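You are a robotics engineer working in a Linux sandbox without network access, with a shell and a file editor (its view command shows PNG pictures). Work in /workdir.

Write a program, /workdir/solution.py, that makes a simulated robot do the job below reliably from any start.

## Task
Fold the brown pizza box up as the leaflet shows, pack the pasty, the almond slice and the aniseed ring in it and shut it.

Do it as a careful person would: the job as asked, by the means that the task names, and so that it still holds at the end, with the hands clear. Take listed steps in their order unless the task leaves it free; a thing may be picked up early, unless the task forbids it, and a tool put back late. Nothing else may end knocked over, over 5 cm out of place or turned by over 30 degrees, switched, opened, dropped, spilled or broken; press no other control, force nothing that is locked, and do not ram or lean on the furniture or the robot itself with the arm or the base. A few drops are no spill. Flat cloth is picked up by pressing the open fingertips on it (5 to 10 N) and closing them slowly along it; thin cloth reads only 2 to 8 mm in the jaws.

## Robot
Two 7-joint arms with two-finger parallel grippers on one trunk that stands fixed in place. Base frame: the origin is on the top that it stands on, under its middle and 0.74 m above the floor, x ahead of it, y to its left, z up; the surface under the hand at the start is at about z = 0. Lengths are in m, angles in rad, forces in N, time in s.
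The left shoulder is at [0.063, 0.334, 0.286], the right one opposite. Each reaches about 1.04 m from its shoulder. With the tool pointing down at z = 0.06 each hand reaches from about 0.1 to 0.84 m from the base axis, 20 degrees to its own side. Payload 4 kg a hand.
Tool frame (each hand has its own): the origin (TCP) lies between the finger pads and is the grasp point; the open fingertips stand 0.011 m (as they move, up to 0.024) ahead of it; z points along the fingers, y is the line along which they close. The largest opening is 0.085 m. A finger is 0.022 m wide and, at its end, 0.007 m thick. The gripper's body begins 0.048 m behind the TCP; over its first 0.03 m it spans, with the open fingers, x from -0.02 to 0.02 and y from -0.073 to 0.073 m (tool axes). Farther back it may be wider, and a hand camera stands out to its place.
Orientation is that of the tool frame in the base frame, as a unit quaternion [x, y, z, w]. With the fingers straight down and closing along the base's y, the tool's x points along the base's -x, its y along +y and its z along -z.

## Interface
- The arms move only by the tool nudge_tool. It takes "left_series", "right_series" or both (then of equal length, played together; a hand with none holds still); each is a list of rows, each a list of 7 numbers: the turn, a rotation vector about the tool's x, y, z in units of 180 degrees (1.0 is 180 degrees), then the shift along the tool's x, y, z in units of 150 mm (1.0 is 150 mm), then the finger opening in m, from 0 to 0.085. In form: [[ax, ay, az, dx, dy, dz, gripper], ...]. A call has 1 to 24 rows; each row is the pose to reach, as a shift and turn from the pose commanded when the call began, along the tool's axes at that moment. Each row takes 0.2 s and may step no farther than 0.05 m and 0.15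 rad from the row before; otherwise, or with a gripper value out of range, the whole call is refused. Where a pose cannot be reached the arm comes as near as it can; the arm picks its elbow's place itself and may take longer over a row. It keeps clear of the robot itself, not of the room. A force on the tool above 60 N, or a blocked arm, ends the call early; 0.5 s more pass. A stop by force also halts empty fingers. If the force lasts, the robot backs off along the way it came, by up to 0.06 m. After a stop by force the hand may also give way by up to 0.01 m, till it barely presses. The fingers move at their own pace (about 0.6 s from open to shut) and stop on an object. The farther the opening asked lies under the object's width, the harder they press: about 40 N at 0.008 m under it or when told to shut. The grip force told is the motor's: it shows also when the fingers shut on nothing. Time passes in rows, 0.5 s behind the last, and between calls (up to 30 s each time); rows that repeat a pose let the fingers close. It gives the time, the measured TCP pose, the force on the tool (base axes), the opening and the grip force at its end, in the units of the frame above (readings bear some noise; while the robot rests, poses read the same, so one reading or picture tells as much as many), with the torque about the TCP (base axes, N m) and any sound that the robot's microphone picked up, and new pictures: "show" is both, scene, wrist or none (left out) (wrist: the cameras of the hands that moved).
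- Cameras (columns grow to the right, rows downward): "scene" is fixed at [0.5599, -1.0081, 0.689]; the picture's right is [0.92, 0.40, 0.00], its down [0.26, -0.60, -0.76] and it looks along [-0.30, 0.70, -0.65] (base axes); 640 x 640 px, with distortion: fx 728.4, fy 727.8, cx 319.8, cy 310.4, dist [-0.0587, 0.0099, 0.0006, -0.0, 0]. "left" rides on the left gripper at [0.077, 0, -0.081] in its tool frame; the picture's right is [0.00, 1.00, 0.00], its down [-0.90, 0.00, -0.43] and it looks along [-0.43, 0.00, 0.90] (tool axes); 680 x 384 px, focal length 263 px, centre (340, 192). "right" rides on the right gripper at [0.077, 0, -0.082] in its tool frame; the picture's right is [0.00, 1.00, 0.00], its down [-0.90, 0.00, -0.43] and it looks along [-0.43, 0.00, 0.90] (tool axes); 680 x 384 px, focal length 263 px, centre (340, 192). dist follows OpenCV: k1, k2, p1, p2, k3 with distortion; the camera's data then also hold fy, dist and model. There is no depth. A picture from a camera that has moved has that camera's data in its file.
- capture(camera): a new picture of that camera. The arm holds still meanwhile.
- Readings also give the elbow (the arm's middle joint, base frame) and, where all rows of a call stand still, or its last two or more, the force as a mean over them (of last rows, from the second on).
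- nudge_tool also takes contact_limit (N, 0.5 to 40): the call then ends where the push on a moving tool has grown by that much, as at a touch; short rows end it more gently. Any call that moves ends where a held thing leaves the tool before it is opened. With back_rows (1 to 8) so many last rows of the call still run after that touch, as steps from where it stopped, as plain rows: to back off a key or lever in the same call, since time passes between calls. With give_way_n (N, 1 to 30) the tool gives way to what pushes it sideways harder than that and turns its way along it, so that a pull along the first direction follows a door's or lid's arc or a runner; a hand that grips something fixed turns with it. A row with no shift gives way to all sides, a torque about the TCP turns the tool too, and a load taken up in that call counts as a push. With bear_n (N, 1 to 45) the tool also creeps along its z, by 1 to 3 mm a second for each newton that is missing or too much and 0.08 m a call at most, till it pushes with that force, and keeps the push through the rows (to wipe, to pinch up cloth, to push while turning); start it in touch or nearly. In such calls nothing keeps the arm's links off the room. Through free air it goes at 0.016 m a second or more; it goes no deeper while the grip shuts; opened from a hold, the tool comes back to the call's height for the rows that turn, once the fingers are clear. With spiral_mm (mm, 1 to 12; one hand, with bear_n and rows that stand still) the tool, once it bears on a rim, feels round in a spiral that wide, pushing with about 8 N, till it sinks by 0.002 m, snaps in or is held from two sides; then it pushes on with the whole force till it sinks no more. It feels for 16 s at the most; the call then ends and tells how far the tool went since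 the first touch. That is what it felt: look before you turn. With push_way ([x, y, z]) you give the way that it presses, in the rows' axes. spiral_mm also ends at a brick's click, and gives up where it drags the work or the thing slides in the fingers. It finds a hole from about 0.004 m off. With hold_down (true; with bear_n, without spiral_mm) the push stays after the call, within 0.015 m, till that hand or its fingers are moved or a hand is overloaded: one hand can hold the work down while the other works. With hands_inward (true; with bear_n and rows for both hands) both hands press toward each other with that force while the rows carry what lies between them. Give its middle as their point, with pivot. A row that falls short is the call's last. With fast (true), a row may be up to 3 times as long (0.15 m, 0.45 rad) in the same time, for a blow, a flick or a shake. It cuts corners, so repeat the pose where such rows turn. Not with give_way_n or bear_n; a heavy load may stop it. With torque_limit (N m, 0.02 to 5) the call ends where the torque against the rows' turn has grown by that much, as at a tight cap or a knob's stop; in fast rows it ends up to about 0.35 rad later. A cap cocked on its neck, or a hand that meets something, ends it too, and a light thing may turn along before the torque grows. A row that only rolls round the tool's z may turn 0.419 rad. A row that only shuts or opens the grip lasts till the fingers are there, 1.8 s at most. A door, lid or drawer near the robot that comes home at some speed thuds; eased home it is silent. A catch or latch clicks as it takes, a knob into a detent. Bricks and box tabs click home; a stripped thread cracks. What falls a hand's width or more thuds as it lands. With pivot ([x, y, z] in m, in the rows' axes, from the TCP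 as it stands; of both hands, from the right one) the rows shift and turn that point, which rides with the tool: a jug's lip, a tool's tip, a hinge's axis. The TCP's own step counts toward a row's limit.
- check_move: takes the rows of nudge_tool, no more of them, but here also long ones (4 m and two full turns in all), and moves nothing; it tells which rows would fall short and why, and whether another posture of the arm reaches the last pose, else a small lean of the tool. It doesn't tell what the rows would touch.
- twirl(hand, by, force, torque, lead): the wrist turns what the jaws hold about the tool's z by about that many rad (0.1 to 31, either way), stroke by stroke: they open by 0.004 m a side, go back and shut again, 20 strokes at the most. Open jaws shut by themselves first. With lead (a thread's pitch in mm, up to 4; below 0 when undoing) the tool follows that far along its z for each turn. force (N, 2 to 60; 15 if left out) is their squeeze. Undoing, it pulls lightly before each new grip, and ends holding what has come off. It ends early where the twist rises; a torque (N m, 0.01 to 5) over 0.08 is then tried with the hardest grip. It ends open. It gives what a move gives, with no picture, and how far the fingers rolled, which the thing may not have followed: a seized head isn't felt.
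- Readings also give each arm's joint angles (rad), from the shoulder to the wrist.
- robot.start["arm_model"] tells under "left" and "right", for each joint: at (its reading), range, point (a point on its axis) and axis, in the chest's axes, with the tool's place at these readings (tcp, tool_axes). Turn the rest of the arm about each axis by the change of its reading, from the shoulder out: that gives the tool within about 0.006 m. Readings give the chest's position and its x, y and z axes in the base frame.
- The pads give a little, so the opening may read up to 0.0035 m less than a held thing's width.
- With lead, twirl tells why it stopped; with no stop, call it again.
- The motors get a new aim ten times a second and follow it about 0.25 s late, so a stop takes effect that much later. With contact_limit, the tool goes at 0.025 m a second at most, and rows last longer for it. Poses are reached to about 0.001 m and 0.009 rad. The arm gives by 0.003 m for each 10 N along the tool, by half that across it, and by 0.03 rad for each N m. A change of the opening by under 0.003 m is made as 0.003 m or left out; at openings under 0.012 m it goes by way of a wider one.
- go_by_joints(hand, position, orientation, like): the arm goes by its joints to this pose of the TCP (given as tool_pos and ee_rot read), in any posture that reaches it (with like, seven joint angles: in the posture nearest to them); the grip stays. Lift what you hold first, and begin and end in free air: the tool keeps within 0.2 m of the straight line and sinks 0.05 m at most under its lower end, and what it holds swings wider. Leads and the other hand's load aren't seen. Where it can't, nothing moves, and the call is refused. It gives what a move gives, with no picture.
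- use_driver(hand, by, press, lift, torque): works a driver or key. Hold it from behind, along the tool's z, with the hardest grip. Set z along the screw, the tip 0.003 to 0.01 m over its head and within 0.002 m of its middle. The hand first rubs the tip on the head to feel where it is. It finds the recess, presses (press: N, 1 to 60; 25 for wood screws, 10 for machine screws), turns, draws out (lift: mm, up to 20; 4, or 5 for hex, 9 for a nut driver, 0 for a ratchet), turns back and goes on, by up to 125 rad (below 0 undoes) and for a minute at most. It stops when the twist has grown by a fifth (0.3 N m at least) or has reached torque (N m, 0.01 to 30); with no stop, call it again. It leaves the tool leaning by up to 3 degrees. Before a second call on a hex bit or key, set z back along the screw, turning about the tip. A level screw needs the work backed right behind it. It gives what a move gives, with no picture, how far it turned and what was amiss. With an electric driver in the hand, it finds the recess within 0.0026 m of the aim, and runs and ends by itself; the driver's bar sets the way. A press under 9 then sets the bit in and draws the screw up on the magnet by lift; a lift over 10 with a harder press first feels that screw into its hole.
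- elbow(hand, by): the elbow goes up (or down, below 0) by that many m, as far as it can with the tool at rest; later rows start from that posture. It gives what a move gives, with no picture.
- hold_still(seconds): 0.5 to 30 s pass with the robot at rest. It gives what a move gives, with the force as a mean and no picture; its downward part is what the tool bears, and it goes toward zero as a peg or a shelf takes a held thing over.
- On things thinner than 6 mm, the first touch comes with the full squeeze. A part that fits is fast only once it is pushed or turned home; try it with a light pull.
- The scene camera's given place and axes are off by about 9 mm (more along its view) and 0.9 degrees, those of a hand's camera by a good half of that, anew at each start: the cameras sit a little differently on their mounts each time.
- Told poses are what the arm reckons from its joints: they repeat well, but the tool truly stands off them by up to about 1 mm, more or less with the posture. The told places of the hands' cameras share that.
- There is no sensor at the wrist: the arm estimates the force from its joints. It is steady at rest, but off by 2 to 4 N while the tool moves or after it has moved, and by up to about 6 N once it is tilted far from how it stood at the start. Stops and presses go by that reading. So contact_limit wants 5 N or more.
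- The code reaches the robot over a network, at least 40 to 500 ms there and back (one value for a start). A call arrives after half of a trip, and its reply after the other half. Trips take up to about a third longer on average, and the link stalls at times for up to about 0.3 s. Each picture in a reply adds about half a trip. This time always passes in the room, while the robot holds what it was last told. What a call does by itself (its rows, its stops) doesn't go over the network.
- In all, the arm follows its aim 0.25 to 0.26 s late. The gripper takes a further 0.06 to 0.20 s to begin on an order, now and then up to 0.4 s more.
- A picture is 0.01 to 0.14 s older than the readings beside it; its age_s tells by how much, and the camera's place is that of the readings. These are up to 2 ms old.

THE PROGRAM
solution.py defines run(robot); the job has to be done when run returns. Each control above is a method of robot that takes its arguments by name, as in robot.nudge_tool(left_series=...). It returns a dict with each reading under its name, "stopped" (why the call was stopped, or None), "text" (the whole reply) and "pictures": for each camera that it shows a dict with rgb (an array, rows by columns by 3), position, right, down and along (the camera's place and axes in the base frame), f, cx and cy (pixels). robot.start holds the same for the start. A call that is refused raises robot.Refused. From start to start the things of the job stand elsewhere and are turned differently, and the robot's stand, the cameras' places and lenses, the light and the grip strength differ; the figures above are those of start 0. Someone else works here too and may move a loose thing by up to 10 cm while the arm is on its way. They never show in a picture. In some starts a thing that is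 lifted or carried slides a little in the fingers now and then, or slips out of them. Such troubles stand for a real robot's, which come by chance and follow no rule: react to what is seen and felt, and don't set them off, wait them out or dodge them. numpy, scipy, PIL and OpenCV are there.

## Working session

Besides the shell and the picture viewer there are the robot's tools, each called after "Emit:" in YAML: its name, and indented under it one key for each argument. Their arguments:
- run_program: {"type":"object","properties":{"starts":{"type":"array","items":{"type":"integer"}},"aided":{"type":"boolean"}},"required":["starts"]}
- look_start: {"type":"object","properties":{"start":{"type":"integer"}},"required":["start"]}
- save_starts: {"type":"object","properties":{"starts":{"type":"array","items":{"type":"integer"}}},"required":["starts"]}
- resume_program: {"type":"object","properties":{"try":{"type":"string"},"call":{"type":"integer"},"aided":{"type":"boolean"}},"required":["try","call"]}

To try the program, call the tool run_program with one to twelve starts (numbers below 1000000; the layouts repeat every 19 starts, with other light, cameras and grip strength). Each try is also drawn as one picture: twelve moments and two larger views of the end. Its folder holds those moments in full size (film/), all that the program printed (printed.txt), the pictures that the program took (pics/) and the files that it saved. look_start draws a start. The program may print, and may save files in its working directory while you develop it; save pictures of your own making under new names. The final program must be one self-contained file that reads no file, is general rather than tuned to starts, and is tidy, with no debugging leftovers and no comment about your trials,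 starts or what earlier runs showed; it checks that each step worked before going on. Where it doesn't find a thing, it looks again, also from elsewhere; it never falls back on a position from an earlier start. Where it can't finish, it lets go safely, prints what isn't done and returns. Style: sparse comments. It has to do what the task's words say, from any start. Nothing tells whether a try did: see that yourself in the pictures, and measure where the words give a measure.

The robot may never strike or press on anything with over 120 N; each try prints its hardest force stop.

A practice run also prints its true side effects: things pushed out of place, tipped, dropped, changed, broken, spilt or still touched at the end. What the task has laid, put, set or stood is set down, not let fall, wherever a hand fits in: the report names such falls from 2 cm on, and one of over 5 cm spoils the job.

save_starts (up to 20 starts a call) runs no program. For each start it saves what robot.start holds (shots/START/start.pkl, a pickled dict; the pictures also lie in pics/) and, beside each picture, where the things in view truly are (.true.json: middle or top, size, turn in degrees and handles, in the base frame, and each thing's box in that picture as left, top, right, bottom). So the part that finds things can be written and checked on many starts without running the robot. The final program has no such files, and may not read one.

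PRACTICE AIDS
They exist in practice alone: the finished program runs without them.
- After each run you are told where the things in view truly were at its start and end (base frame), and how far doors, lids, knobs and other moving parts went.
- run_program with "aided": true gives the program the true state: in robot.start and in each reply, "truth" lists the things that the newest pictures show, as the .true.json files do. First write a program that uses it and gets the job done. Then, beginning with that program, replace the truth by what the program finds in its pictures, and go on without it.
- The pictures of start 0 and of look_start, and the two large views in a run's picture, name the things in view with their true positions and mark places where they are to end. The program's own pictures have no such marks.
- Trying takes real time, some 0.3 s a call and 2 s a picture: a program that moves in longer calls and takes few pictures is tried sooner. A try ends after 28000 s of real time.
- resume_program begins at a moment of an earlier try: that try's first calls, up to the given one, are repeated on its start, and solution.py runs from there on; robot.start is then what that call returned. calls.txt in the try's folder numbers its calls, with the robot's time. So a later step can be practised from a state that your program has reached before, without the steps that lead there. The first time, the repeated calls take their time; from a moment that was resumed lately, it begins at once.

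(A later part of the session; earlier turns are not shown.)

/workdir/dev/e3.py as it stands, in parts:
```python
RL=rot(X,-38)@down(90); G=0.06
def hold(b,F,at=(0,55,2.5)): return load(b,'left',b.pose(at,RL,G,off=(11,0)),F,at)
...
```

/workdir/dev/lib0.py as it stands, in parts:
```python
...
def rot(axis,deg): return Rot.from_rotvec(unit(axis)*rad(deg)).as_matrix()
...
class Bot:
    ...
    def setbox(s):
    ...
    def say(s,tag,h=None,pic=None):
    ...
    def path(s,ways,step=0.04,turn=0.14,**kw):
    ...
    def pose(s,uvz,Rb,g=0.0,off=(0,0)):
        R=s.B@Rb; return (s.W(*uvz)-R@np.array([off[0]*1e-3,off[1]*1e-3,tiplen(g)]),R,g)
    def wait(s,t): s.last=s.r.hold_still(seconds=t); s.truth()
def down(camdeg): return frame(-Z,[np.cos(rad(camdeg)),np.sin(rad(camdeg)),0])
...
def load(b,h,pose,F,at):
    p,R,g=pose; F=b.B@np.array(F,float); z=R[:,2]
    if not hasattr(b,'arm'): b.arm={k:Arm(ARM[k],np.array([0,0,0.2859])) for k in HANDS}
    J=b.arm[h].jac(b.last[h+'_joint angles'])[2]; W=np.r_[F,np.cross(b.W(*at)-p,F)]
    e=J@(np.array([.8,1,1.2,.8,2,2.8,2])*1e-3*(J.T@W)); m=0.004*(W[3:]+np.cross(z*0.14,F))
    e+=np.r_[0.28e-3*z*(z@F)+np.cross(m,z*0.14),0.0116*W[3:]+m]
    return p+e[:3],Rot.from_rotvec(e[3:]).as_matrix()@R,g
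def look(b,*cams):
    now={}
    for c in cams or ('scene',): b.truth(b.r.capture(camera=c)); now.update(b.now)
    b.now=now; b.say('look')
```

```bash
cd /workdir; cat dev/e3.py dev/e4.py dev/e5.py; cat dev/mk.sh; cat dev/sheet.py; cat dev/kin.py
```

```text
RL=rot(X,-38)@down(90); G=0.06
def hold(b,F,at=(0,55,2.5)): return load(b,'left',b.pose(at,RL,G,off=(11,0)),F,at)
def side(b,s,v=-20):
    RR=rot(Y,5*s)@down(-90); g=0.06; off=(0,30*s*np.sign(RR[0,1]))
    P=lambda u,z,F=(0,0): load(b,'right',b.pose((s*u,v,z),RR,g,off),(s*F[0],0,F[1]),(s*u,v,z))
    c=lambda a:np.cos(rad(a)); sn=lambda a:np.sin(rad(a))
    b.path({'right':[P(135,70),P(131,8)],'left':[hold(b,(7*s,0,-35))]*2})
    b.path({'right':[P(130,0,(0,-2)),P(124,0,(0,-2)),P(123,0,(-7,-2)),P(123,0,(-14,-1))]}); b.say('pre',HANDS)
    A=lambda a,N,T: P(86.5+36.5*c(a),0.3+36.5*sn(a),(-N*c(a)-T*sn(a),-N*sn(a)+T*c(a)))
    b.path({'right':[A(a,14,min(6,a*0.4)) for a in (4,10,18,28,40,50)]}); b.say('50',HANDS)
    b.path({'right':[P(122,22),P(132,10),P(130,0.5)]}); b.say('off')
    E=lambda a: P(86.5+37*c(a)+1.4*sn(a),max(0.5,37*sn(a)-9),(-np.interp(a,[0,40,90],[7,7,7]),0))
    b.path({'right':[E(a) for a in (12,22,32,44,56,70,85)]}); b.say('85','right')
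    D=lambda a: P(86.5+27*c(a)+1.4*sn(a),1.4+27*sn(a)-1.4*c(a),(-9*sn(a),9*c(a)))
    for top in ((110,125,135) if s>0 else (130,)):
        b.path({'right':[D(a) for a in np.linspace(95,top,4)]}); b.say(top,'right')
        b.path({'right':[D(100),P(112,30)]}); b.say('off')
    b.path({'right':[P(112,70)]})
def run(robot):
    b=Bot(robot)
    b.path({'left':[(b.p['left']+[-0.1,-0.05,0.1],b.R['left'],G),b.pose((0,55,170),RL,G),b.pose((0,55,12),RL,G,off=(11,0))],'right':[b.pose((100,-120,230),down(-120),0.06),b.pose((100,-60,150),down(-90),0.06),b.pose((100,-30,100),down(-90),0.06)]})
    b.path({'left':[hold(b,(0,0,-35))]},step=0.006); b.say('hold','left'); look(b)
    side(b,1); side(b,-1,-40); look(b)
c=lambda a:np.cos(rad(a)); sn=lambda a:np.sin(rad(a))
def over(b,s,v,tops):
    RR=rot(Y,5*s)@down(-90); g=0.06; off=(0,30*s*np.sign(RR[0,1]))
    P=lambda u,z,F=(0,0): load(b,'right',b.pose((s*u,v,z),RR,g,off),(s*F[0],0,F[1]),(s*u,v,z))
    D=lambda a: P(86.5+27*c(a)+1.4*sn(a),1.4+27*sn(a)-1.4*c(a),(-8*sn(a),8*c(a)))
    b.path({'right':[P(115,70),P(115,28)]})
    for top in tops:
        b.path({'right':[D(a) for a in np.linspace(90,top,6)]}); b.say(top,'right')
        b.path({'right':[D(140),D(110),D(90),P(105,30)]}); b.say('off')
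    b.path({'right':[P(105,70)]})
FING=np.array([(x,y*w,-z) for x in(-11,11) for y in(-1,1) for z,w in((0,7),(10,12),(16,12),(22,12),(28,12),(34,12))])
def ear(b,h,s,e,Rb,top):
    H=np.array([86.5*s,88.2*e,0]); pts=FING@Rb.T; z0=12-pts[:,2].min(); pts=pts[pts[:,2]+z0<36]
    def E(a,dz=0,r=30):
        er=np.array([-s*sn(a),e*c(a),0]); et=np.array([-s*c(a),-e*sn(a),0])
        return b.pose(H+r*er-et*(1.4+(pts@et).max())+Z*(z0+dz),Rb)
    b.path({h:[E(-25,45),E(-25)]+[E(a) for a in np.linspace(0,top,10)]},step=0.025); b.say(f'ear{top}',h)
    b.path({h:[E(a) for a in (140,110,80)]+[E(70,45)]},step=0.025); b.say('off')
def run(robot):
    b=Bot(robot); look(b); b.setbox()
    over(b,-1,-40,(150,172)); over(b,1,-20,(176,))
    ear(b,'right',1,-1,down(-90),172); ear(b,'right',-1,-1,down(-90),172)
    b.path({'left':[b.pose((0,55,40),RL,G),b.pose((0,120,80),RL,0)]}); b.sync('left')
    RH=rot(X,15)@down(-90)
    b.path({'right':[b.pose((0,-40,60),RH,0.04),b.pose((0,-40,10),RH,0.04,(11,0)),load(b,'right',b.pose((0,-40,2.5),RH,0.04,(11,0)),(0,0,-12),(0,-40,2.5))]})
    R=rot(X,-30)@down(90)
    ear(b,'left',1,1,R,172); ear(b,'left',-1,1,R,172); look(b,'scene','left')
def front(b):
    RR=rot(X,5)@down(0); g=0.06; off=(0,-30*np.sign(RR[1,1]))
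    P=lambda w,z,F=(0,0): load(b,'right',b.pose((0,-w,z),RR,g,off),(0,-F[0],F[1]),(0,-w,z))
    b.path({'right':[P(183,70),P(180,8),P(179,0,(0,-2)),P(174,0,(0,-2)),P(172.5,0,(-8,-1))]}); b.say('pre',HANDS)
    A=lambda a,N,T: P(91.5+80.5*c(a),0.3+80.5*sn(a),(-N*c(a)-T*sn(a),-N*sn(a)+T*c(a)))
    b.path({'right':[A(a,8,min(2.5,a*0.2)) for a in (2,5,10,18,26,34,42,50,58,66,74)]}); b.say('74',HANDS)
    b.path({'right':[P(165,55),P(180,50)]}); b.say('off')
    RR=rot(X,10)@down(0); g=0.038; sg=np.sign(RR[1,1])
    def Q(v,z,back,F=(0,0),g=g): return load(b,'right',b.pose((0,v,z),RR,g,(0,sg*(g*500+back))),(0,F[0],F[1]),(0,v,z))
    b.path({'right':[Q(-180,70,7),Q(-180,22,7)]+[Q(-93-81*c(a),81*sn(a)-12,9,(3,0)) for a in (30,45,60,75,88)]}); b.say('up','right')
    for a in (30,60,90,110,130):
        w=min(a,90); h=np.array([-91.5+7*sn(w),39.6+7*c(w)])+22*np.array([sn(a),c(a)])+1.4*np.array([-c(a),sn(a)])
        b.path({'right':[Q(*h,np.interp(a,[70,100],[7,0]),(9*c(a)+(4 if a>70 else 0),-9*sn(a)))]},step=0.006); b.say(f'psi{a}','right')
    look(b,'right')
    b.path({'right':[Q(-72,14,0,g=0.028)]*2}); b.say('c1','right')
    b.path({'right':[Q(-78,12,0,g=0.018)]*2}); b.say('c2','right')
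    RR=down(0)
    b.path({'right':[b.pose((0,-88,9),RR,0.012)]*2}); b.say('c3','right')
    b.path({'right':[b.pose((0,-88,9),RR,0.003)]*2}); b.say('c4','right'); look(b,'right')
    b.path({'right':[b.pose((0,-88,9),RR,0.03)]*3}); b.say('open','right')
    b.path({'right':[b.pose((0,-88,90),RR,0.06)]}); look(b,'right','scene')
def run(robot):
    b=Bot(robot); look(b); b.setbox()
    ear(b,'right',1,-1,down(-90),174); ear(b,'right',-1,-1,down(-90),174)
    b.path({'left':[b.pose((0,55,40),RL,G),b.pose((0,120,80),RL,0)]})
    RH=rot(X,15)@down(-90)
    b.path({'right':[b.pose((0,-40,60),RH,0.04),b.pose((0,-40,10),RH,0.04,(11,0)),load(b,'right',b.pose((0,-40,2.5),RH,0.04,(11,0)),(0,0,-12),(0,-40,2.5))]})
    R=rot(X,-30)@down(90)
    ear(b,'left',1,1,R,176); ear(b,'left',-1,1,R,176)
    b.path({'right':[b.pose((0,-40,60),RH,0.04),b.pose((0,-150,80),down(0),0.06)],'left':[b.pose((0,55,70),RL,G),b.pose((0,55,12),RL,G,off=(11,0))]})
    b.path({'left':[hold(b,(0,-3,-30))]},step=0.006); look(b,'scene'); b.setbox()
    front(b)
cd /workdir; cat dev/kin.py dev/armdata.py dev/lib0.py "$@" > solution.py
import sys,glob,cv2,numpy as np
d=sorted(glob.glob(f'/workdir/runs/{sys.argv[1]}*'))[-1]
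fs=[f for f in sorted(glob.glob(d+'/pics/*.png')) if '000_' not in f]
print([f.split('/')[-1][:-4] for f in fs])
sel=sys.argv[2:]
if sel and sel[0].startswith('-'): fs=fs[int(sel[0]):]
elif sel: fs=[f for f in fs if any(k in f.split('/')[-1] for k in sel)]
out=[]
for f in fs:
    i=cv2.imread(f)
    if 'scene' in f: i=cv2.resize(i[260:486,100:500],(680,384),interpolation=cv2.INTER_CUBIC)
    i=cv2.convertScaleAbs(i,alpha=min(2,125/i.mean())); cv2.putText(i,f.split('/')[-1][:-4],(5,20),0,0.6,(0,0,255),2); out.append(i)
n=2 if len(out)<=4 else 3
while len(out)%n: out.append(out[0]*0)
cv2.imwrite('/workdir/pics/a.png',np.vstack([np.hstack(out[i:i+n]) for i in range(0,len(out),n)]))
import numpy as np
from scipy.spatial.transform import Rotation as Rot
class Arm:
    def __init__(s,m,chest):
        s.q0=np.array(m['at']); s.lim=np.array(m['range']); s.pt=np.array(m['point'])+chest
        s.ax=np.array(m['axis']); s.ax/=np.linalg.norm(s.ax,axis=1)[:,None]
        s.tcp=np.array(m['tcp'])+chest; s.R=Rot.from_matrix(np.array(m['tool_axes']).T).as_matrix()
        s.K=[np.cross(np.eye(3),a) for a in s.ax]; s.K2=[k@k for k in s.K]
    def fk(s,q):
        R=np.eye(3); t=np.zeros(3); P=[];A=[]
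        for i in range(7):
            P.append(R@s.pt[i]+t); A.append(R@s.ax[i]); d=q[i]-s.q0[i]
            R=R@(np.eye(3)+np.sin(d)*s.K[i]+(1-np.cos(d))*s.K2[i]); t=P[-1]-R@s.pt[i]
        return R@s.tcp+t,R@s.R,np.array(P),np.array(A)
    def jac(s,q):
        p,R,P,A=s.fk(q); return p,R,np.vstack([np.cross(A,p-P).T,A.T])
    def ik(s,q,pt,Rt):
        q=np.array(q,float)
        for _ in range(20):
            p,R,J=s.jac(q); e=np.r_[pt-p,Rot.from_matrix(Rt@R.T).as_rotvec()]
            if np.abs(e).max()<1e-5: break
            q+=J.T@np.linalg.solve(J@J.T+1e-4*np.eye(6),e)
        return q
```

```bash
cd /workdir; cat runs/012_start1/printed.txt | cut -c1-260; python3 dev/sheet.py 012; ls runs/012_start1 runs/012_start1/film
```

```text
40s look: rbe=-0 rs=68 ls=63 box[-0.3 -0.3  1. ] y18.0 t0 taken
45s ear174: rfe=159 rbe=-0 rs=54 ls=63 box[-0.3 -0.3  1. ] y18.0 t0 | r tip[ 68.1 -60.8  11.5] F[-1.3 -0.8  1.1] g0.0
47s off: rfe=81 rbe=-0 rs=54 ls=63 box[-0.3 -0.3  1. ] y18.0 t0
52s ear174: fw=1 rfe=81 lfe=-2 rbe=-0 rs=54 ls=43 box[8.2 0.1 1. ] y22.0 t0 | r tip[-68.9 -60.2  12.1] F[ 0.8 -1.1  0. ] g0.0
54s off: fw=1 rfe=81 lfe=-2 rbe=-0 rs=54 ls=43 box[8.2 0.1 1. ] y22.0 t0
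62s ear176: rfe=80 lfe=-1 rbe=171 rs=63 ls=44 box[-0.5 12.3  2. ] y22.0 t0 | l tip[70.9 59.9 17.5] F[-0.9  0.1  1.6] g0.0
64s off: rfe=80 lfe=-1 rbe=88 rs=63 ls=44 box[-0.5 12.3  2. ] y22.0 t0
69s ear176: rfe=80 lfe=-1 rbe=88 lbe=-1 rs=63 ls=43 box[-0.5 12.3  2. ] y22.0 t0 | l tip[-70.6  59.3  17.2] F[ 0.7  0.6 -1.5] g0.0
70s off: rfe=80 lfe=-1 lbe=-1 rs=63 ls=43 box[-0.5 12.3  2. ] y22.0 t0
77s look: rfe=80 lfe=-1 rbe=88 lbe=-1 rs=63 ls=43 box[-0.5 12.3  1. ] y22.0 t0
79s pre: rfe=80 lfe=-1 rbe=88 lbe=-1 rs=63 ls=43 box[ 0.2 -0.1  1. ] y22.0 t0 | l tip[ 4.1 35.2  8.9] F[-3.1  6.4 26.9] g62.8 | r tip[  -0.4 -141.5    3.1] F[-0.1 -5.9  2.8] g60.8
82s 74: iw=11 wt=12 fw=64 rfe=80 lfe=-1 rbe=88 lbe=-1 rs=63 ls=43 box[ 0.2 -0.1  1. ] y22.0 t0 | l tip[ 4.1 35.1  8.9] F[-3.2  6.3 26.8] g62.8 | r tip[ -0.3 -82.6  78.4] F[ 0.3 -3.3  4. ] g60.5
84s off: iw=1 wt=1 fw=29 rfe=80 lfe=-1 rbe=88 lbe=-1 rs=63 ls=43 box[ 0.2 -0.1  1. ] y22.0 t0
86s up: iw=5 wt=6 fw=86 rfe=87 lfe=-1 rbe=88 lbe=-1 rs=63 ls=43 box[ 0.2 -0.1  1. ] y22.0 t0 | r tip[   0.2 -121.7   63.5] F[ 0.5 -2.4 -1.3] g37.6
88s psi30: iw=6 wt=8 fw=102 rfe=122 lfe=-1 rbe=88 lbe=-1 rs=62 ls=43 box[ 0.2 -0.1  1. ] y22.0 t0 | r tip[ -0.3 -98.6  58.2] F[ 1.3 -2.6  0.7] g37.6
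89s psi60: iw=7 wt=10 fw=111 rfe=152 lfe=-1 rbe=88 lbe=-1 rs=61 ls=43 box[ 0.2 -0.1  1. ] y22.0 t0 | r tip[ -0.6 -90.2  49.7] F[ 0.4 -2.3  4.6] g38.0
90s psi90: iw=9 wt=13 fw=118 rfe=160 lfe=-1 rbe=88 lbe=-1 rs=53 ls=43 box[ 0.2 -0.1  1. ] y22.0 t0 | r tip[ -0.1 -81.8  37. ] F[ 1.1 -2.7  8.2] g39.6
92s psi110: iw=3 wt=7 fw=120 rfe=160 lfe=-1 rbe=88 lbe=-1 rs=49 ls=43 box[ 0.2 -0.1  1. ] y22.0 t0 | r tip[ -0.4 -81.6  28.9] F[ 1.8 -1.5  5.9] g40.0
93s psi130: iw=2 wt=6 fw=122 rfe=159 lfe=-1 rbe=88 lbe=-1 rs=47 ls=44 box[ 0.2 -0.1  1. ] y22.0 t0 | r tip[ -0.4 -86.2  23.6] F[ 1.1 -1.1  7.3] g40.0
93s look: iw=2 wt=5 fw=122 rfe=159 lfe=-1 rbe=88 lbe=-1 rs=47 ls=44 box[ 0.2 -0.1  1. ] y22.0 t0
94s c1: iw=5 wt=7 fw=123 rfe=157 lfe=-1 rbe=88 lbe=-1 rs=42 ls=42 box[ 0.2 -0.1  1. ] y22.0 t0 | r tip[ -0.1 -87.   15.4] F[-0.6 -4.   8. ] g29.6
95s c2: iw=2 wt=3 fw=123 rfe=153 lfe=-1 rbe=88 lbe=-1 rs=41 ls=41 box[ 0.2 -0.1  1. ] y22.0 t0 | r tip[  0.2 -88.4  12.4] F[ 0.6 -3.1  5.7] g19.2
96s c3: iw=4 wt=5 fw=125 rfe=155 lfe=-1 rbe=88 lbe=-1 rs=40 ls=40 box[ 0.2 -0.1  1. ] y22.0 t0 | r tip[  0.1 -91.8  11.5] F[-1.1 -7.4  6.4] g12.0
98s c4: iw=1 wt=1 fw=124 rfe=151 lfe=-1 rbe=88 lbe=-1 rs=39 ls=39 box[ 0.2 -0.1  1. ] y22.0 t0 | r tip[  0.2 -91.9  11.6] F[-1.3 -7.8  6. ] g3.2
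98s look: iw=1 wt=1 fw=124 rfe=151 lfe=-1 rbe=88 lbe=-1 rs=39 ls=39 box[ 0.2 -0.1  1. ] y22.0 t0
101s open: iw=9 wt=12 fw=128 rfe=151 lfe=-1 rbe=88 lbe=-1 rs=35 ls=35 box[ 0.2 -0.1  1. ] y22.0 t0 | r tip[  0.4 -94.1  10.9] F[ -0.9 -11.7   3.1] g30.8
103s look: iw=1 wt=1 fw=73 rfe=92 lfe=-1 rbe=87 lbe=-1 rs=52 ls=43 box[ 0.2 -0.1  1. ] y22.0 t0
['033_scene', '034_scene', '053_scene', '065_right', '071_right', '075_right', '076_scene']
runs/012_start1:
calls.txt
film
film.png
log.pkl
pics
printed.txt
solution.py

runs/012_start1/film:
00_40s.png
01_40s.png
02_45s.png
03_52s.png
04_58s.png
05_70s.png
06_77s.png
07_84s.png
08_89s.png
09_94s.png
10_103s.png
11_103s.png
```

View /workdir/pics/a.png

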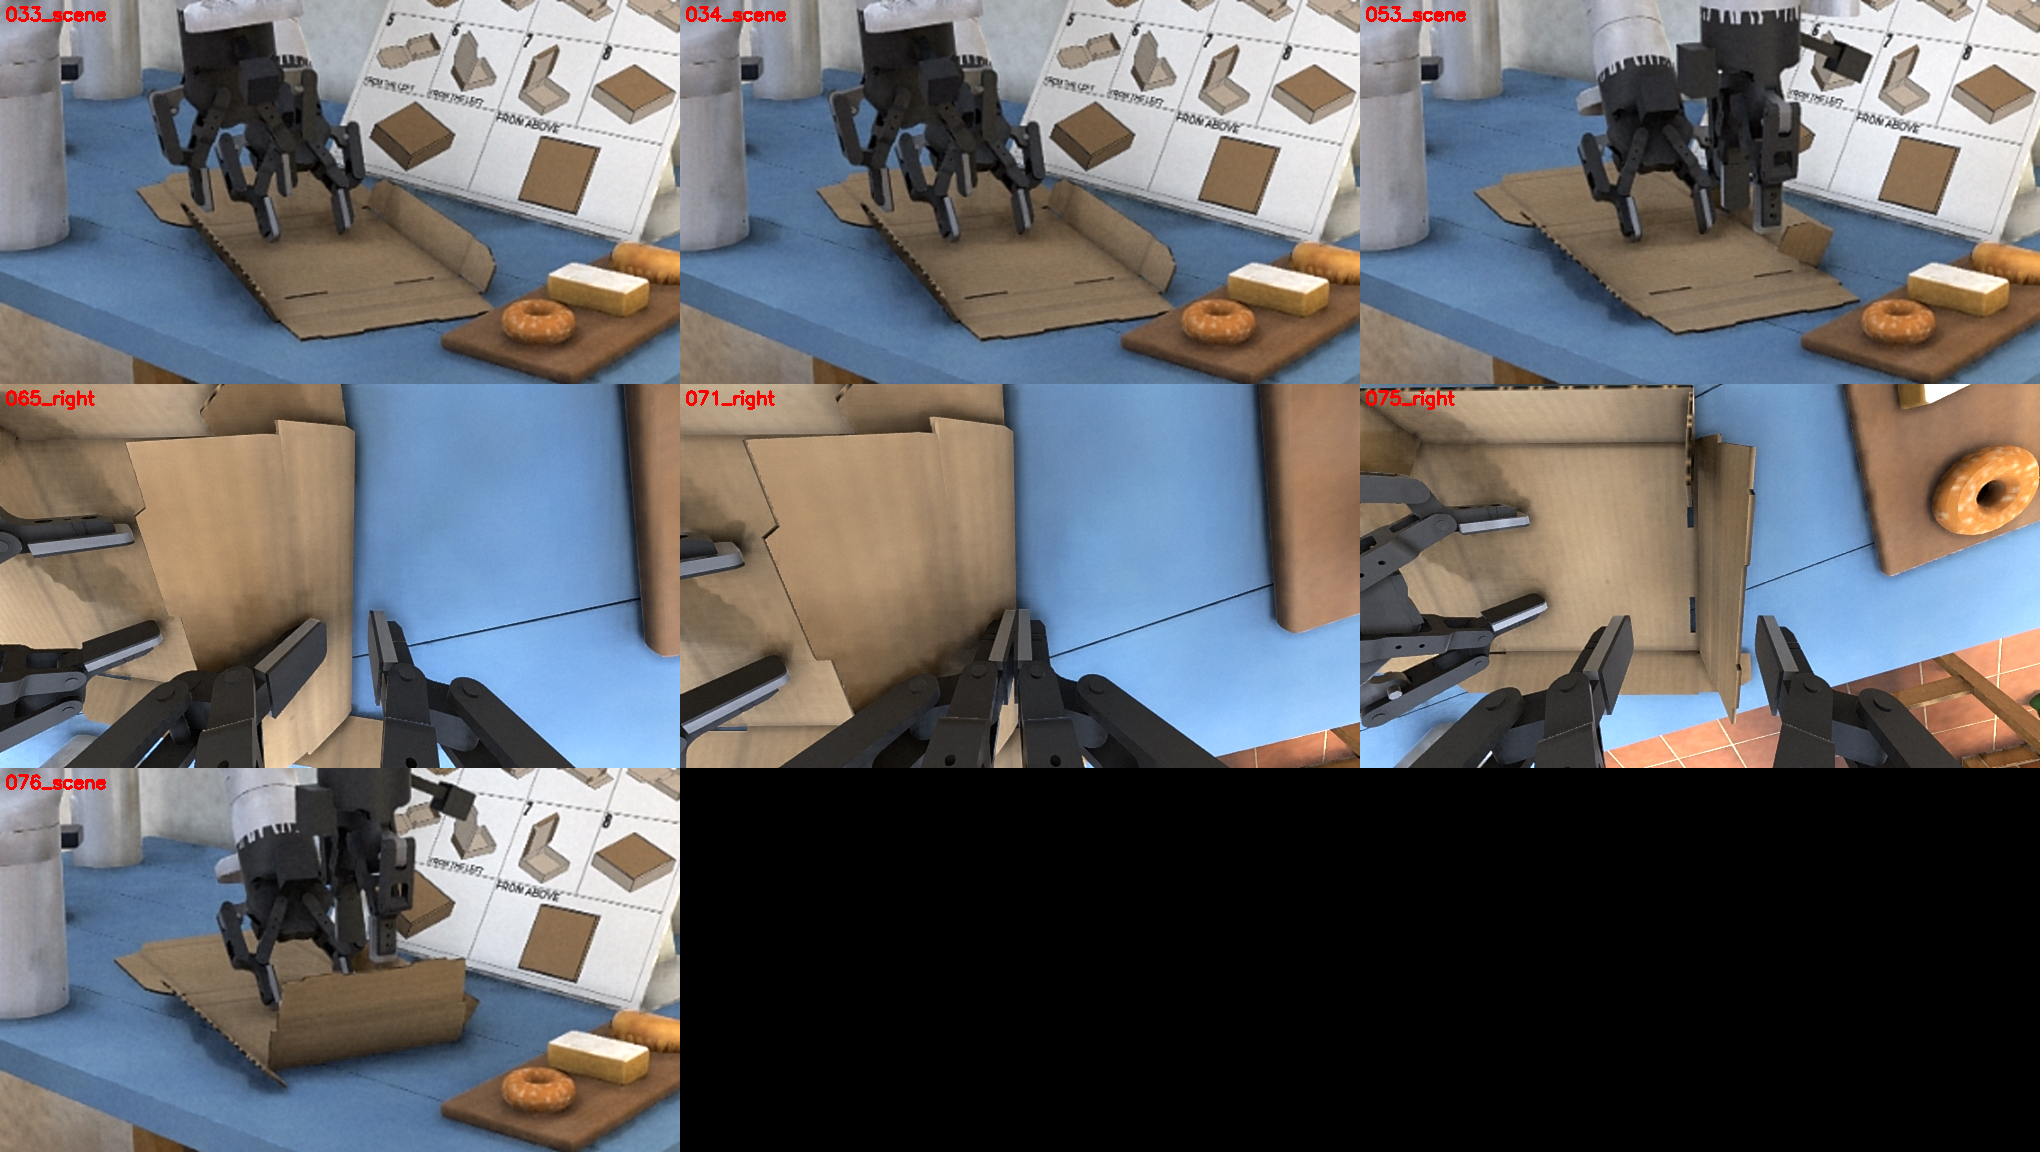

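View /workdir/start0/pics/000_scene.png

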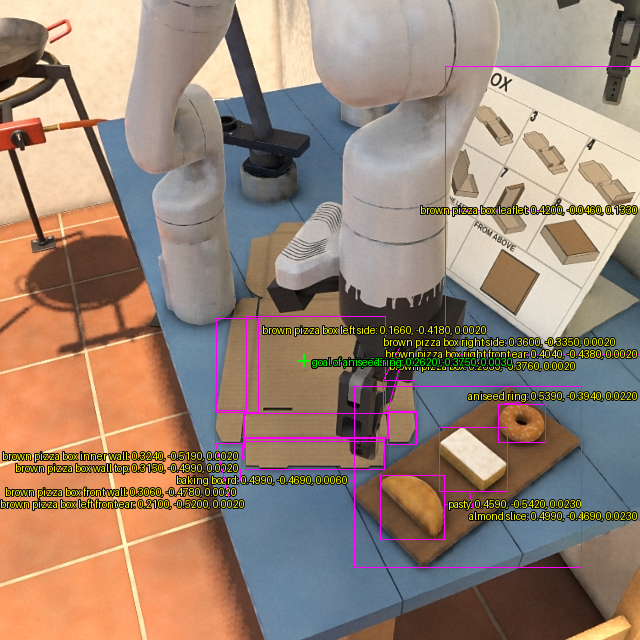

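```bash
cd /workdir
cat > dev/e6.py <<'E'
c=lambda a:np.cos(rad(a)); sn=lambda a:np.sin(rad(a)); e2=lambda a:np.array([c(a),sn(a)])
FING=np.array([(x,y*w,-z) for x in(-11,11) for y in(-1,1) for z,w in((0,7),(10,12),(16,12),(22,12),(28,12),(34,12))])
def ear(b,h,s,e,Rb,top):
    H=np.array([86.5*s,88.2*e,0]); pts=FING@Rb.T; z0=12-pts[:,2].min(); pts=pts[pts[:,2]+z0<36]
    def E(a,dz=0,r=30,du=0):
        er=np.array([-s*sn(a),e*c(a),0]); et=np.array([-s*c(a),-e*sn(a),0])
        return b.pose(H+r*er-et*(1.4+(pts@et).max())+Z*(z0+dz)+X*s*du,Rb)
    b.path({h:[E(0,45,du=28)]*2+[E(0,du=28)]+[E(a) for a in np.linspace(0,top,10)]},step=0.03); b.say(f'ear{top}',h)
    b.path({h:[E(a) for a in (140,110,80)]+[E(70,50)]},step=0.025); b.say('off')
def knee(b):
    RR=rot(X,5)@down(0); g=0.06; off=(0,-30*np.sign(RR[1,1]))
    P=lambda w,z,F=(0,0): load(b,'right',b.pose((0,-w,z),RR,g,off),(0,-F[0],F[1]),(0,-w,z))
    pt=lambda a,k,r: np.array([91.5,1.4])+38.2*e2(a)+6.8*e2(a+k*0.6)+r*e2(a+k)
    b.path({'right':[P(183,70),P(180,8),P(179,0,(0,-2)),P(174,0,(0,-2)),P(172.5,0,(-7,-2)),P(172.5,0,(-14,-1))]}); b.say('pre',HANDS)
    A=lambda a,k,F: P(*(pt(a,k,36)-[0,1.2]),-F*e2(a))
    b.path({'right':[A(1,3,14),A(4,9,14),A(8,18,14),A(10,26,12)]}); b.say('k26','right')
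    b.path({'right':[A(10,34,10),A(10,44,8),A(10,56,7)]}); b.say('k56','right')
    b.path({'right':[P(170,28),P(182,15),P(180,5)]}); b.say('off')
    E=lambda a,k,F: P(*(pt(a,k,36.5)+[1.4*sn(a+k),-10]),-F*e2(a))
    b.path({'right':[E(2,20,2),E(5,35,5),E(8,50,6),E(9,62,6),E(10,75,5)]}); b.say('k75','right')
    D=lambda a,k: P(*(pt(a,k,26.5)+1.4*e2(a+k-90)),7*e2(a+k+90))
    b.path({'right':[D(9,90),D(7,105),D(3,120)]}); b.say('k120','right')
    b.path({'right':[D(1,135),D(0,150)]}); b.say('k150','right')
    b.path({'right':[D(0,165),D(0,178)]}); b.say('k178','right')
    b.path({'right':[D(0,150),D(0,120),D(0,90),P(145,40),P(145,70)]}); b.say('off'); look(b,'right')
def run(robot):
    b=Bot(robot); look(b); b.setbox()
    b.path({'left':[b.pose((0,55,40),RL,G),b.pose((0,120,80),RL,0)]})
    RH=rot(X,15)@down(-90)
    b.path({'right':[b.pose((0,-40,70),RH,0.05),b.pose((0,-40,10),RH,0.05,(11,0))]})
    b.path({'right':[load(b,'right',b.pose((0,-40,2.5),RH,0.05,(11,0)),(0,0,-15),(0,-40,2.5))]},step=0.006)
    R=rot(X,-30)@down(90)
    ear(b,'left',1,1,R,172); ear(b,'left',-1,1,R,172)
    b.path({'right':[b.pose((0,-40,60),RH,0.05),b.pose((0,-120,80),down(-90),0)],'left':[b.pose((0,75,80),RL,G),b.pose((0,35,60),RL,G)]})
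    b.path({'left':[b.pose((0,35,10),RL,G,off=(11,0))]})
    b.path({'left':[hold(b,(0,0,-35),(0,35,2.5))]},step=0.006); look(b,'scene'); b.setbox()
    ear(b,'right',-1,-1,down(-90),172); ear(b,'right',1,-1,down(-90),172)
    b.path({'right':[b.pose((0,-170,80),down(0),0.06)]})
    knee(b)
E
sh dev/mk.sh dev/e3.py dev/e6.py; python3 - <<'E'
import json
for t in json.load(open('/workdir/shots/1/pics/000_scene.true.json')) if 1 else []:
    if isinstance(t,dict) and ('lid' in t['name'] or 'wall top' in t['name']): print(t)
E
```

```text
(no output)
```

Emit:
resume_program:
  try: "010_start1"
  call: 25
  aided: true

```text
start 1: the program ran to its end; ended at 92 s after 27 calls; force stops 0; side effects: bake box is still touched; picture: runs/013_start1/film.png
truly, at the start (base frame, m): brown pizza box middle [0.345, -0.419, 0.002], turned 17.0 degrees; pasty middle [0.609, -0.513, 0.023], turned 137.0 degrees; brown pizza box inside top [0.344, -0.417, 0.003], turned 17.0 degrees; almond slice middle [0.553, -0.574, 0.023], turned 137.0 degrees; aniseed ring middle [0.495, -0.637, 0.022], turned 137.0 degrees; brown pizza box inner wall middle [0.391, -0.567, 0.002], turned to 0.0 degrees (shut 90.0, open 0.0); baking board middle [0.553, -0.574, 0.006], turned 137.0 degrees; brown pizza box wall top middle [0.384, -0.546, 0.002], turned to 0.0 degrees (shut 90.0, open 0.0); brown pizza box right front ear middle [0.478, -0.494, 0.002], turned to 0.0 degrees (shut 90.0, open 0.0); brown pizza box front wall middle [0.377, -0.525, 0.002], turned to -0.0 degrees (shut 90.0, open 0.0); brown pizza box lid flap middle [0.251, -0.116, 0.002], turned to 0.0 degrees (shut 90.0, open 0.0); brown pizza box right lid wing middle [0.372, -0.181, 0.002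], turned to 0.0 degrees (shut 90.0, open 0.0); brown pizza box leaflet middle [0.563, -0.186, 0.133], turned -50.0 degrees; brown pizza box left front ear middle [0.277, -0.557, 0.002], turned to 0.0 degrees (shut 90.0, open 0.0); brown pizza box right side middle [0.446, -0.387, 0.002], turned to 0.0 degrees (shut 90.0, open 0.0); brown pizza box lid middle [0.28, -0.212, 0.002], turned to 0.0 degrees (shut 90.0, open 0.0)
truly, at the end (base frame, m): brown pizza box middle [0.339, -0.41, 0.001], turned 17.0 degrees; pasty middle [0.609, -0.513, 0.023], turned 137.0 degrees; brown pizza box inside top [0.338, -0.409, 0.003], turned 17.0 degrees; almond slice middle [0.553, -0.574, 0.023], turned 137.0 degrees; aniseed ring middle [0.495, -0.637, 0.022], turned 137.0 degrees; brown pizza box inner wall middle [0.371, -0.512, 0.013], turned to 5.8 degrees (shut 90.0, open 0.0); brown pizza box back wall middle [0.306, -0.304, 0.002], turned to 0.3 degrees (shut 90.0, open 0.0); brown pizza box wall top middle [0.377, -0.531, 0.003], turned to 148.9 degrees (shut 90.0, open 0.0); brown pizza box front wall middle [0.372, -0.516, 0.002], turned to -0.0 degrees (shut 90.0, open 0.0); brown pizza box right side middle [0.432, -0.381, 0.017], turned to 53.7 degrees (shut 90.0, open 0.0); brown pizza box right back ear middle [0.389, -0.3, 0.029], turned to 83.4 degrees (shut 90.0, open 0.0); brown pizza box left front ear middle [0.29, -0.518, 0.031], turned to 88.3 degrees (shut 90.0, open 0.0); brown pizza box right front ear middle [0.441, -0.472, 0.031], turned to 88.3 degrees (shut 90.0, open 0.0); brown pizza box left side middle [0.246, -0.439, 0.017], turned to 53.7 degrees (shut 90.0, open 0.0); brown pizza box left back ear middle [0.213, -0.334, 0.017], turned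 to 0.4 degrees (shut 90.0, open 0.0); brown pizza box lid middle [0.275, -0.204, 0.002], turned to -0.3 degrees (shut 90.0, open 0.0)
truly, parts that move: brown pizza box inner wall turns from 90 (shut) to 0 (open) degrees: 0 at the start, 0 to 14.8 on the way, 5.8 at the end; brown pizza box wall top turns from 90 (shut) to 0 (open) degrees: 0 at the start, 0 to 157.6 on the way, 148.9 at the end; brown pizza box right front ear turns from 90 (shut) to 0 (open) degrees: 0 at the start, -0.5 to 156.6 on the way, 88.3 at the end; brown pizza box front wall turns from 90 (shut) to 0 (open) degrees: -0 at the start, -0 to 10.8 on the way, -0 at the end; brown pizza box lid flap turns from 90 (shut) to 0 (open) degrees: 0 at the start, 0 to 0 on the way, 0 at the end; brown pizza box right lid wing turns from 90 (shut) to 0 (open) degrees: 0 at the start, 0 to 0 on the way, -0 at the end; brown pizza box left front ear turns from 90 (shut) to 0 (open) degrees: 0 at the start, 0 to 156.4 on the way, 88.3 at the end; brown pizza box right side turns from 90 (shut) to 0 (open) degrees: 0 at the start, 0 to 67.7 on the way, 53.7 at the end
40s look: rbe=-0 rs=68 ls=63 box[-0.3 -0.3  1. ] y18.0 t0 taken
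49s ear172: fw=0 rfe=-0 rbe=163 rs=63 ls=63 box[-3.9 11.3  2. ] y17.0 t0 | l tip[68.4 60.2 17.3] F[-0.3 -0.2  0.6] g0.0
51s off: fw=0 rfe=-0 rbe=84 rs=62 ls=63 box[-3.9 11.3  2. ] y17.0 t0
54s ear172: fw=0 rfe=-0 rbe=84 rs=62 ls=63 box[-3.9 11.3  2. ] y17.0 t0 | l tip[-126.8  118.7   60.7] F[-1.5  0.2  1.2] g0.0 left hand out of reach, approached as far as the arm can: row 9 (row 9: the arm would meet the robot's body; short by 0.021 m and 0.0 rad)
56s off: fw=0 rfe=-0 rbe=84 rs=62 ls=63 box[-3.9 11.3  2. ] y17.0 t0
62s look: fw=0 rfe=-0 rbe=84 rs=62 ls=63 box[-3.9 11.3  1. ] y17.0 t0
66s ear172: fw=0 rfe=-0 lfe=156 rbe=84 rs=62 ls=55 box[ 0.1 -0.4  1. ] y17.0 t0 | r tip[-67.8 -60.5  11.9] F[ 0.5  0.3 -0.1] g0.0
68s off: fw=0 rfe=-0 lfe=80 rbe=84 rs=62 ls=55 box[ 0.1 -0.4  1. ] y17.0 t0
73s ear172: fw=0 rfe=157 lfe=80 rbe=83 rs=55 ls=55 box[ 0.1 -0.4  1. ] y17.0 t0 | r tip[ 66.8 -59.9  12.2] F[-1.2 -0.2 -0.4] g0.0
75s off: fw=0 rfe=80 lfe=80 rbe=83 rs=55 ls=55 box[ 0.1 -0.4  1. ] y17.0 t0
80s pre: rfe=80 lfe=80 rbe=83 rs=55 ls=55 box[ 0.1 -0.4  1. ] y17.0 t0 | l tip[ 4.7 15.6  8.7] F[-2.7  4.  33.9] g63.2 | r tip[  -0.2 -141.5    3.2] F[ -1.3 -10.3   4.3] g62.0
82s k26: iw=12 wt=13 fw=11 rfe=80 lfe=80 rbe=83 rs=55 ls=55 box[ 0.1 -0.4  1. ] y17.0 t0 | r tip[  -0.1 -133.7   33.3] F[  0.5 -10.    1.7] g62.0
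83s k56: iw=15 wt=42 fw=10 rfe=80 lfe=80 rbe=83 rs=55 ls=55 box[ 0.1 -0.4  1. ] y17.0 t0 | r tip[  -0.3 -117.7   47. ] F[ 0.  -6.4  2.1] g61.2
85s off: iw=1 wt=17 rfe=80 lfe=80 rbe=83 rs=55 ls=55 box[ 0.1 -0.4  1. ] y17.0 t0
86s k75: iw=12 wt=64 fw=6 rfe=80 lfe=80 rbe=83 rs=55 ls=55 box[ 0.1 -0.4  1. ] y17.0 t0 | r tip[  -0.4 -106.8   42.6] F[-0.7 -4.5  1.3] g60.8
88s k120: iw=11 wt=107 rfe=80 lfe=80 rbe=83 rs=55 ls=55 box[ 0.1 -0.4  1. ] y17.0 t0 | r tip[ -0.2 -85.7  35.4] F[ 0.  -2.3  3.7] g60.8
89s k150: iw=10 wt=134 rfe=86 lfe=86 rbe=83 rs=55 ls=55 box[ 0.1 -0.4  1. ] y17.0 t0 | r tip[ -0.2 -75.3  24.4] F[ 0.9 -0.7  4.5] g60.8
90s k178: iw=9 wt=158 rfe=99 lfe=99 rbe=83 rs=55 ls=55 box[ 0.1 -0.4  1. ] y17.0 t0 | r tip[ -0.3 -71.   12.7] F[-0.5 -1.6  6. ] g61.2
92s off: iw=6 wt=149 rfe=88 lfe=88 rbe=83 rs=54 ls=54 box[ 0.1 -0.4  1. ] y17.0 t0
92s look: iw=6 wt=149 rfe=88 lfe=88 rbe=83 rs=54 ls=54 box[ 0.1 -0.4  1. ] y17.0 t0
```

```bash
cd /workdir; cat runs/011_start1/printed.txt | cut -c1-200; cat runs/010_start1/printed.txt | cut -c1-200|tail -16; python3 dev/sheet.py 013 right; ls shots/1 shots/1/pics; python3 -c "
import json,glob
f=glob.glob('/workdir/shots/1/**/*scene*.true.json',recursive=True)[0]
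d=json.load(open(f)); d=d if isinstance(d,list) else d['things']
for t in d:
    if 'right front ear' in t['name'] or 'right side' in t['name'] or 'wall top' in t['name'] or 'inner' in t['name']: print(t)"
```

```text
40s look: rbe=-0 rs=68 ls=63 box[-0.3 -0.3  1. ] y18.0 t0 taken
44s 150: rfe=-0 lfe=-8 rbe=-0 lbe=-8 rs=68 ls=140 box[-0.3 -0.3  1. ] y18.0 t0 | r tip[-34.6 -42.   22. ] F[-6.8 -0.9 14.8] g62.0
45s off: rfe=-0 rbe=-0 rs=68 ls=72 box[-0.3 -0.3  1. ] y18.0 t0
48s 172: rfe=-0 lfe=-34 rbe=-0 lbe=-34 rs=68 ls=149 box[-0.3 -0.3  1. ] y18.0 t0 | r tip[-36.2 -41.   16. ] F[-14.1  -2.   24.1] g63.2
50s off: rfe=-0 lfe=-22 rbe=-0 lbe=-22 rs=68 ls=79 box[-0.3 -0.3  1. ] y18.0 t0
55s 176: rfe=-25 lfe=-22 rbe=-25 lbe=-22 rs=146 ls=79 box[-1.3 -0.   1. ] y17.0 t0 | r tip[ 39.5 -20.7  14.2] F[12.7  2.1 18.4] g63.6
57s off: rfe=-10 rbe=-10 lbe=-22 rs=77 ls=79 box[-1.3 -0.   1. ] y17.0 t0
62s ear172: rfe=165 rbe=-10 lbe=-22 rs=72 ls=79 box[-1.3 -0.   1. ] y17.0 t0 | r tip[ 66.7 -60.4  12.3] F[-1.4 -0.7  0.3] g0.0
64s off: rfe=84 rbe=-10 lbe=-22 rs=72 ls=79 box[-1.6 -1.   1. ] y17.0 t0
67s ear172: rfe=84 lfe=-6 rbe=-10 lbe=-21 rs=72 ls=81 box[-1.6 -1.   2. ] y17.0 t0 | r tip[-108.1 -110.8   30.5] F[-1.   0.3  7.8] g0.0 stops so far: 1, the hardest at 63 N stopped in row 13 (right ha
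69s off: iw=1 rfe=84 lfe=-6 rbe=-10 lbe=-21 rs=72 ls=80 box[14.4  9.7  2. ] y25.0 t0 stops so far: 1, the hardest at 63 N
77s ear172: iw=1 rfe=84 lfe=-6 rbe=159 lbe=-21 rs=72 ls=79 box[12.5 10.3  2. ] y26.0 t0 | l tip[68.2 60.3 17.5] F[-1.1  1.4 -1.4] g0.0 stops so far: 1, the hardest at 63 N
79s off: iw=1 rfe=84 lfe=-6 rbe=82 rs=72 ls=79 box[12.5 10.3  2. ] y26.0 t0 stops so far: 1, the hardest at 63 N
84s ear172: wt=0 rfe=84 lfe=-6 rbe=81 lbe=14 rs=72 ls=99 box[ 31.1 -33.5   2. ] y30.0 t0 | l tip[-74.9  66.   26.9] F[-3.2 17.2 15.8] g0.0 stops so far: 1, the hardest at 63 N
86s off: wt=0 fw=0 rfe=84 lfe=-6 rbe=81 lbe=3 rs=72 ls=79 box[ 35.4 -29.6   2. ] y26.0 t0 stops so far: 1, the hardest at 63 N
86s look: wt=0 fw=0 rfe=84 lfe=-6 rbe=81 lbe=3 rs=72 ls=79 box[ 35.4 -29.6   2. ] y26.0 t0 stops so far: 1, the hardest at 63 N
14s 50: rs=49 box[-0.7  0.1  1. ] y17.0 t0 | l tip[ 0.2 48.5  8.5] F[-5.4  2.8 33.6] g63.2 | r tip[ 78.4 -20.8  31.3] F[12.4 -1.3  5.5] g62.4
16s off: rs=21 box[-0.7  0.1  1. ] y17.0 t0
18s 85: rs=84 box[-0.7  0.1  1. ] y17.0 t0 | r tip[ 59.  -20.1  29. ] F[ 6.8 -0.4 -3.3] g60.8
19s 110: rs=112 box[-0.7  0.1  1. ] y17.0 t0 | r tip[ 45.8 -20.1  28.4] F[ 7.2  1.5 -0.7] g61.2
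20s off: rs=56 box[-0.7  0.1  1. ] y17.0 t0
22s 125: rs=124 box[-0.7  0.1  1. ] y17.0 t0 | r tip[ 39.8 -20.1  27.2] F[4.6 0.1 5.3] g61.2
23s off: rs=62 box[-0.7  0.1  1. ] y17.0 t0
25s 135: rs=134 box[-0.7  0.1  1. ] y17.0 t0 | r tip[ 35.9 -19.7  23.9] F[4.6 0.1 3.6] g61.2
26s off: rfe=-0 rbe=-0 rs=68 box[-0.7  0.1  1. ] y17.0 t0
31s pre: rbe=-0 rs=68 box[ 0.3 -0.2  1. ] y17.0 t0 | l tip[-1.  48.4  8.6] F[ 2.5  4.3 33.4] g63.2 | r tip[-93.6 -39.7   3.1] F[-11.9   1.5   2.5] g62.0
32s 50: rbe=-0 rs=68 ls=46 box[ 1.2 -0.5  1. ] y18.0 t0 | l tip[ 0.1 47.9  8.7] F[ 2.9  3.3 32.8] g63.2 | r tip[-79.9 -41.2  30.2] F[-13.2  -0.5   2.6] g62.0
34s off: rbe=-0 rs=68 ls=19 box[ 0.9 -1.5  1. ] y18.0 t0
36s 85: rfe=-0 rbe=-0 rs=68 ls=82 box[ 0.9 -1.5  1. ] y18.0 t0 | r tip[-60.6 -40.8  31.1] F[-5.9 -0.5  0.3] g61.2
38s 130: rfe=-0 rbe=-0 rs=68 ls=127 box[ 0.9 -1.5  1. ] y18.0 t0 | r tip[-38.5 -41.   26.6] F[-2.4 -0.5  5.1] g61.2
39s off: rbe=-0 rs=68 ls=64 box[ 0.9 -1.5  1. ] y18.0 t0
40s look: rbe=-0 rs=68 ls=63 box[ 0.9 -1.5  1. ] y18.0 t0
['033_scene', '034_scene', '048_scene', '068_right']
shots/1:
pics
start.pkl

shots/1/pics:
000_left.json
000_left.png
000_left.true.json
000_right.json
000_right.png
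000_right.true.json
000_scene.json
000_scene.png
000_scene.true.json
{'name': 'brown pizza box inner wall', 'centre': [0.391, -0.567, 0.002], 'handles': [[0.394, -0.577, 0.002]], 'moves': 'turns', 'axis': [-0.96, -0.3, 0.0], 'pivot': [0.385, -0.549, 0.002], 'now': 0.0, 'shut_open': [90.0, 0.0], 'box': [264, 434, 390, 461]}
{'name': 'brown pizza box wall top', 'centre': [0.384, -0.546, 0.002], 'moves': 'turns', 'axis': [-0.96, -0.3, 0.0], 'pivot': [0.383, -0.543, 0.002], 'now': 0.0, 'shut_open': [90.0, 0.0], 'box': [263, 432, 380, 451]}
{'name': 'brown pizza box right front ear', 'centre': [0.478, -0.494, 0.002], 'handles': [[0.48, -0.512, 0.002]], 'moves': 'turns', 'axis': [-0.96, -0.3, 0.0], 'pivot': [0.472, -0.471, 0.002], 'now': 0.0, 'shut_open': [90.0, 0.0], 'box': [370, 420, 400, 435]}
{'name': 'brown pizza box right side', 'centre': [0.446, -0.387, 0.002], 'moves': 'turns', 'axis': [0.3, -0.96, 0.0], 'pivot': [0.427, -0.393, 0.002], 'now': 0.0, 'shut_open': [90.0, 0.0], 'box': [326, 387, 393, 424]}
```

View /workdir/pics/a.png

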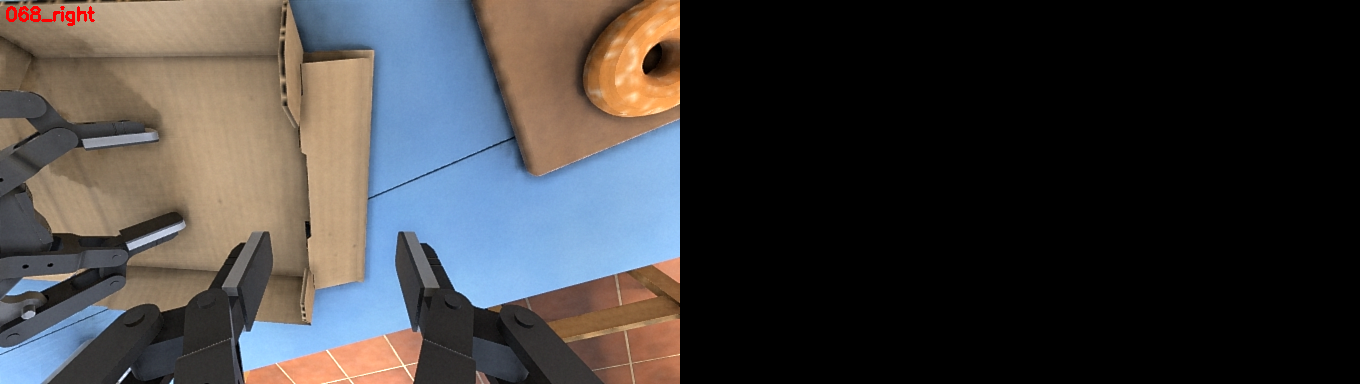

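```bash
cd /workdir
cat > dev/e7.py <<'E'
c=lambda a:np.cos(rad(a)); sn=lambda a:np.sin(rad(a))
def over(b,s,v,plan):
    RR=rot(Y,5*s)@down(-90); g=0.06; off=(0,30*s*np.sign(RR[0,1]))
    P=lambda u,z,F=(0,0): load(b,'right',b.pose((s*u,v,z),RR,g,off),(s*F[0],0,F[1]),(s*u,v,z))
    D=lambda a: P(86.5+27*c(a)+1.4*sn(a),1.4+27*sn(a)-1.4*c(a),(-8*sn(a),8*c(a)))
    b.path({'right':[P(118,70),P(118,70),P(115,28)]})
    for top,t in plan:
        b.path({'right':[D(a) for a in np.linspace(90,top,4)]}); b.say(top,'right')
        for k in range(t//10): b.wait(10); b.say('held','right')
        b.path({'right':[D(110),P(105,30)]}); b.say('off')
    b.wait(5); b.say('later')
    b.path({'right':[P(105,70)]})
def run(robot):
    b=Bot(robot); look(b); b.setbox()
    over(b,-1,-40,[(135,0),(135,0),(135,0),(135,10)]); over(b,1,-20,[(135,40)])
E
sh dev/mk.sh dev/e3.py dev/e7.py
```

```text
(no output)
```

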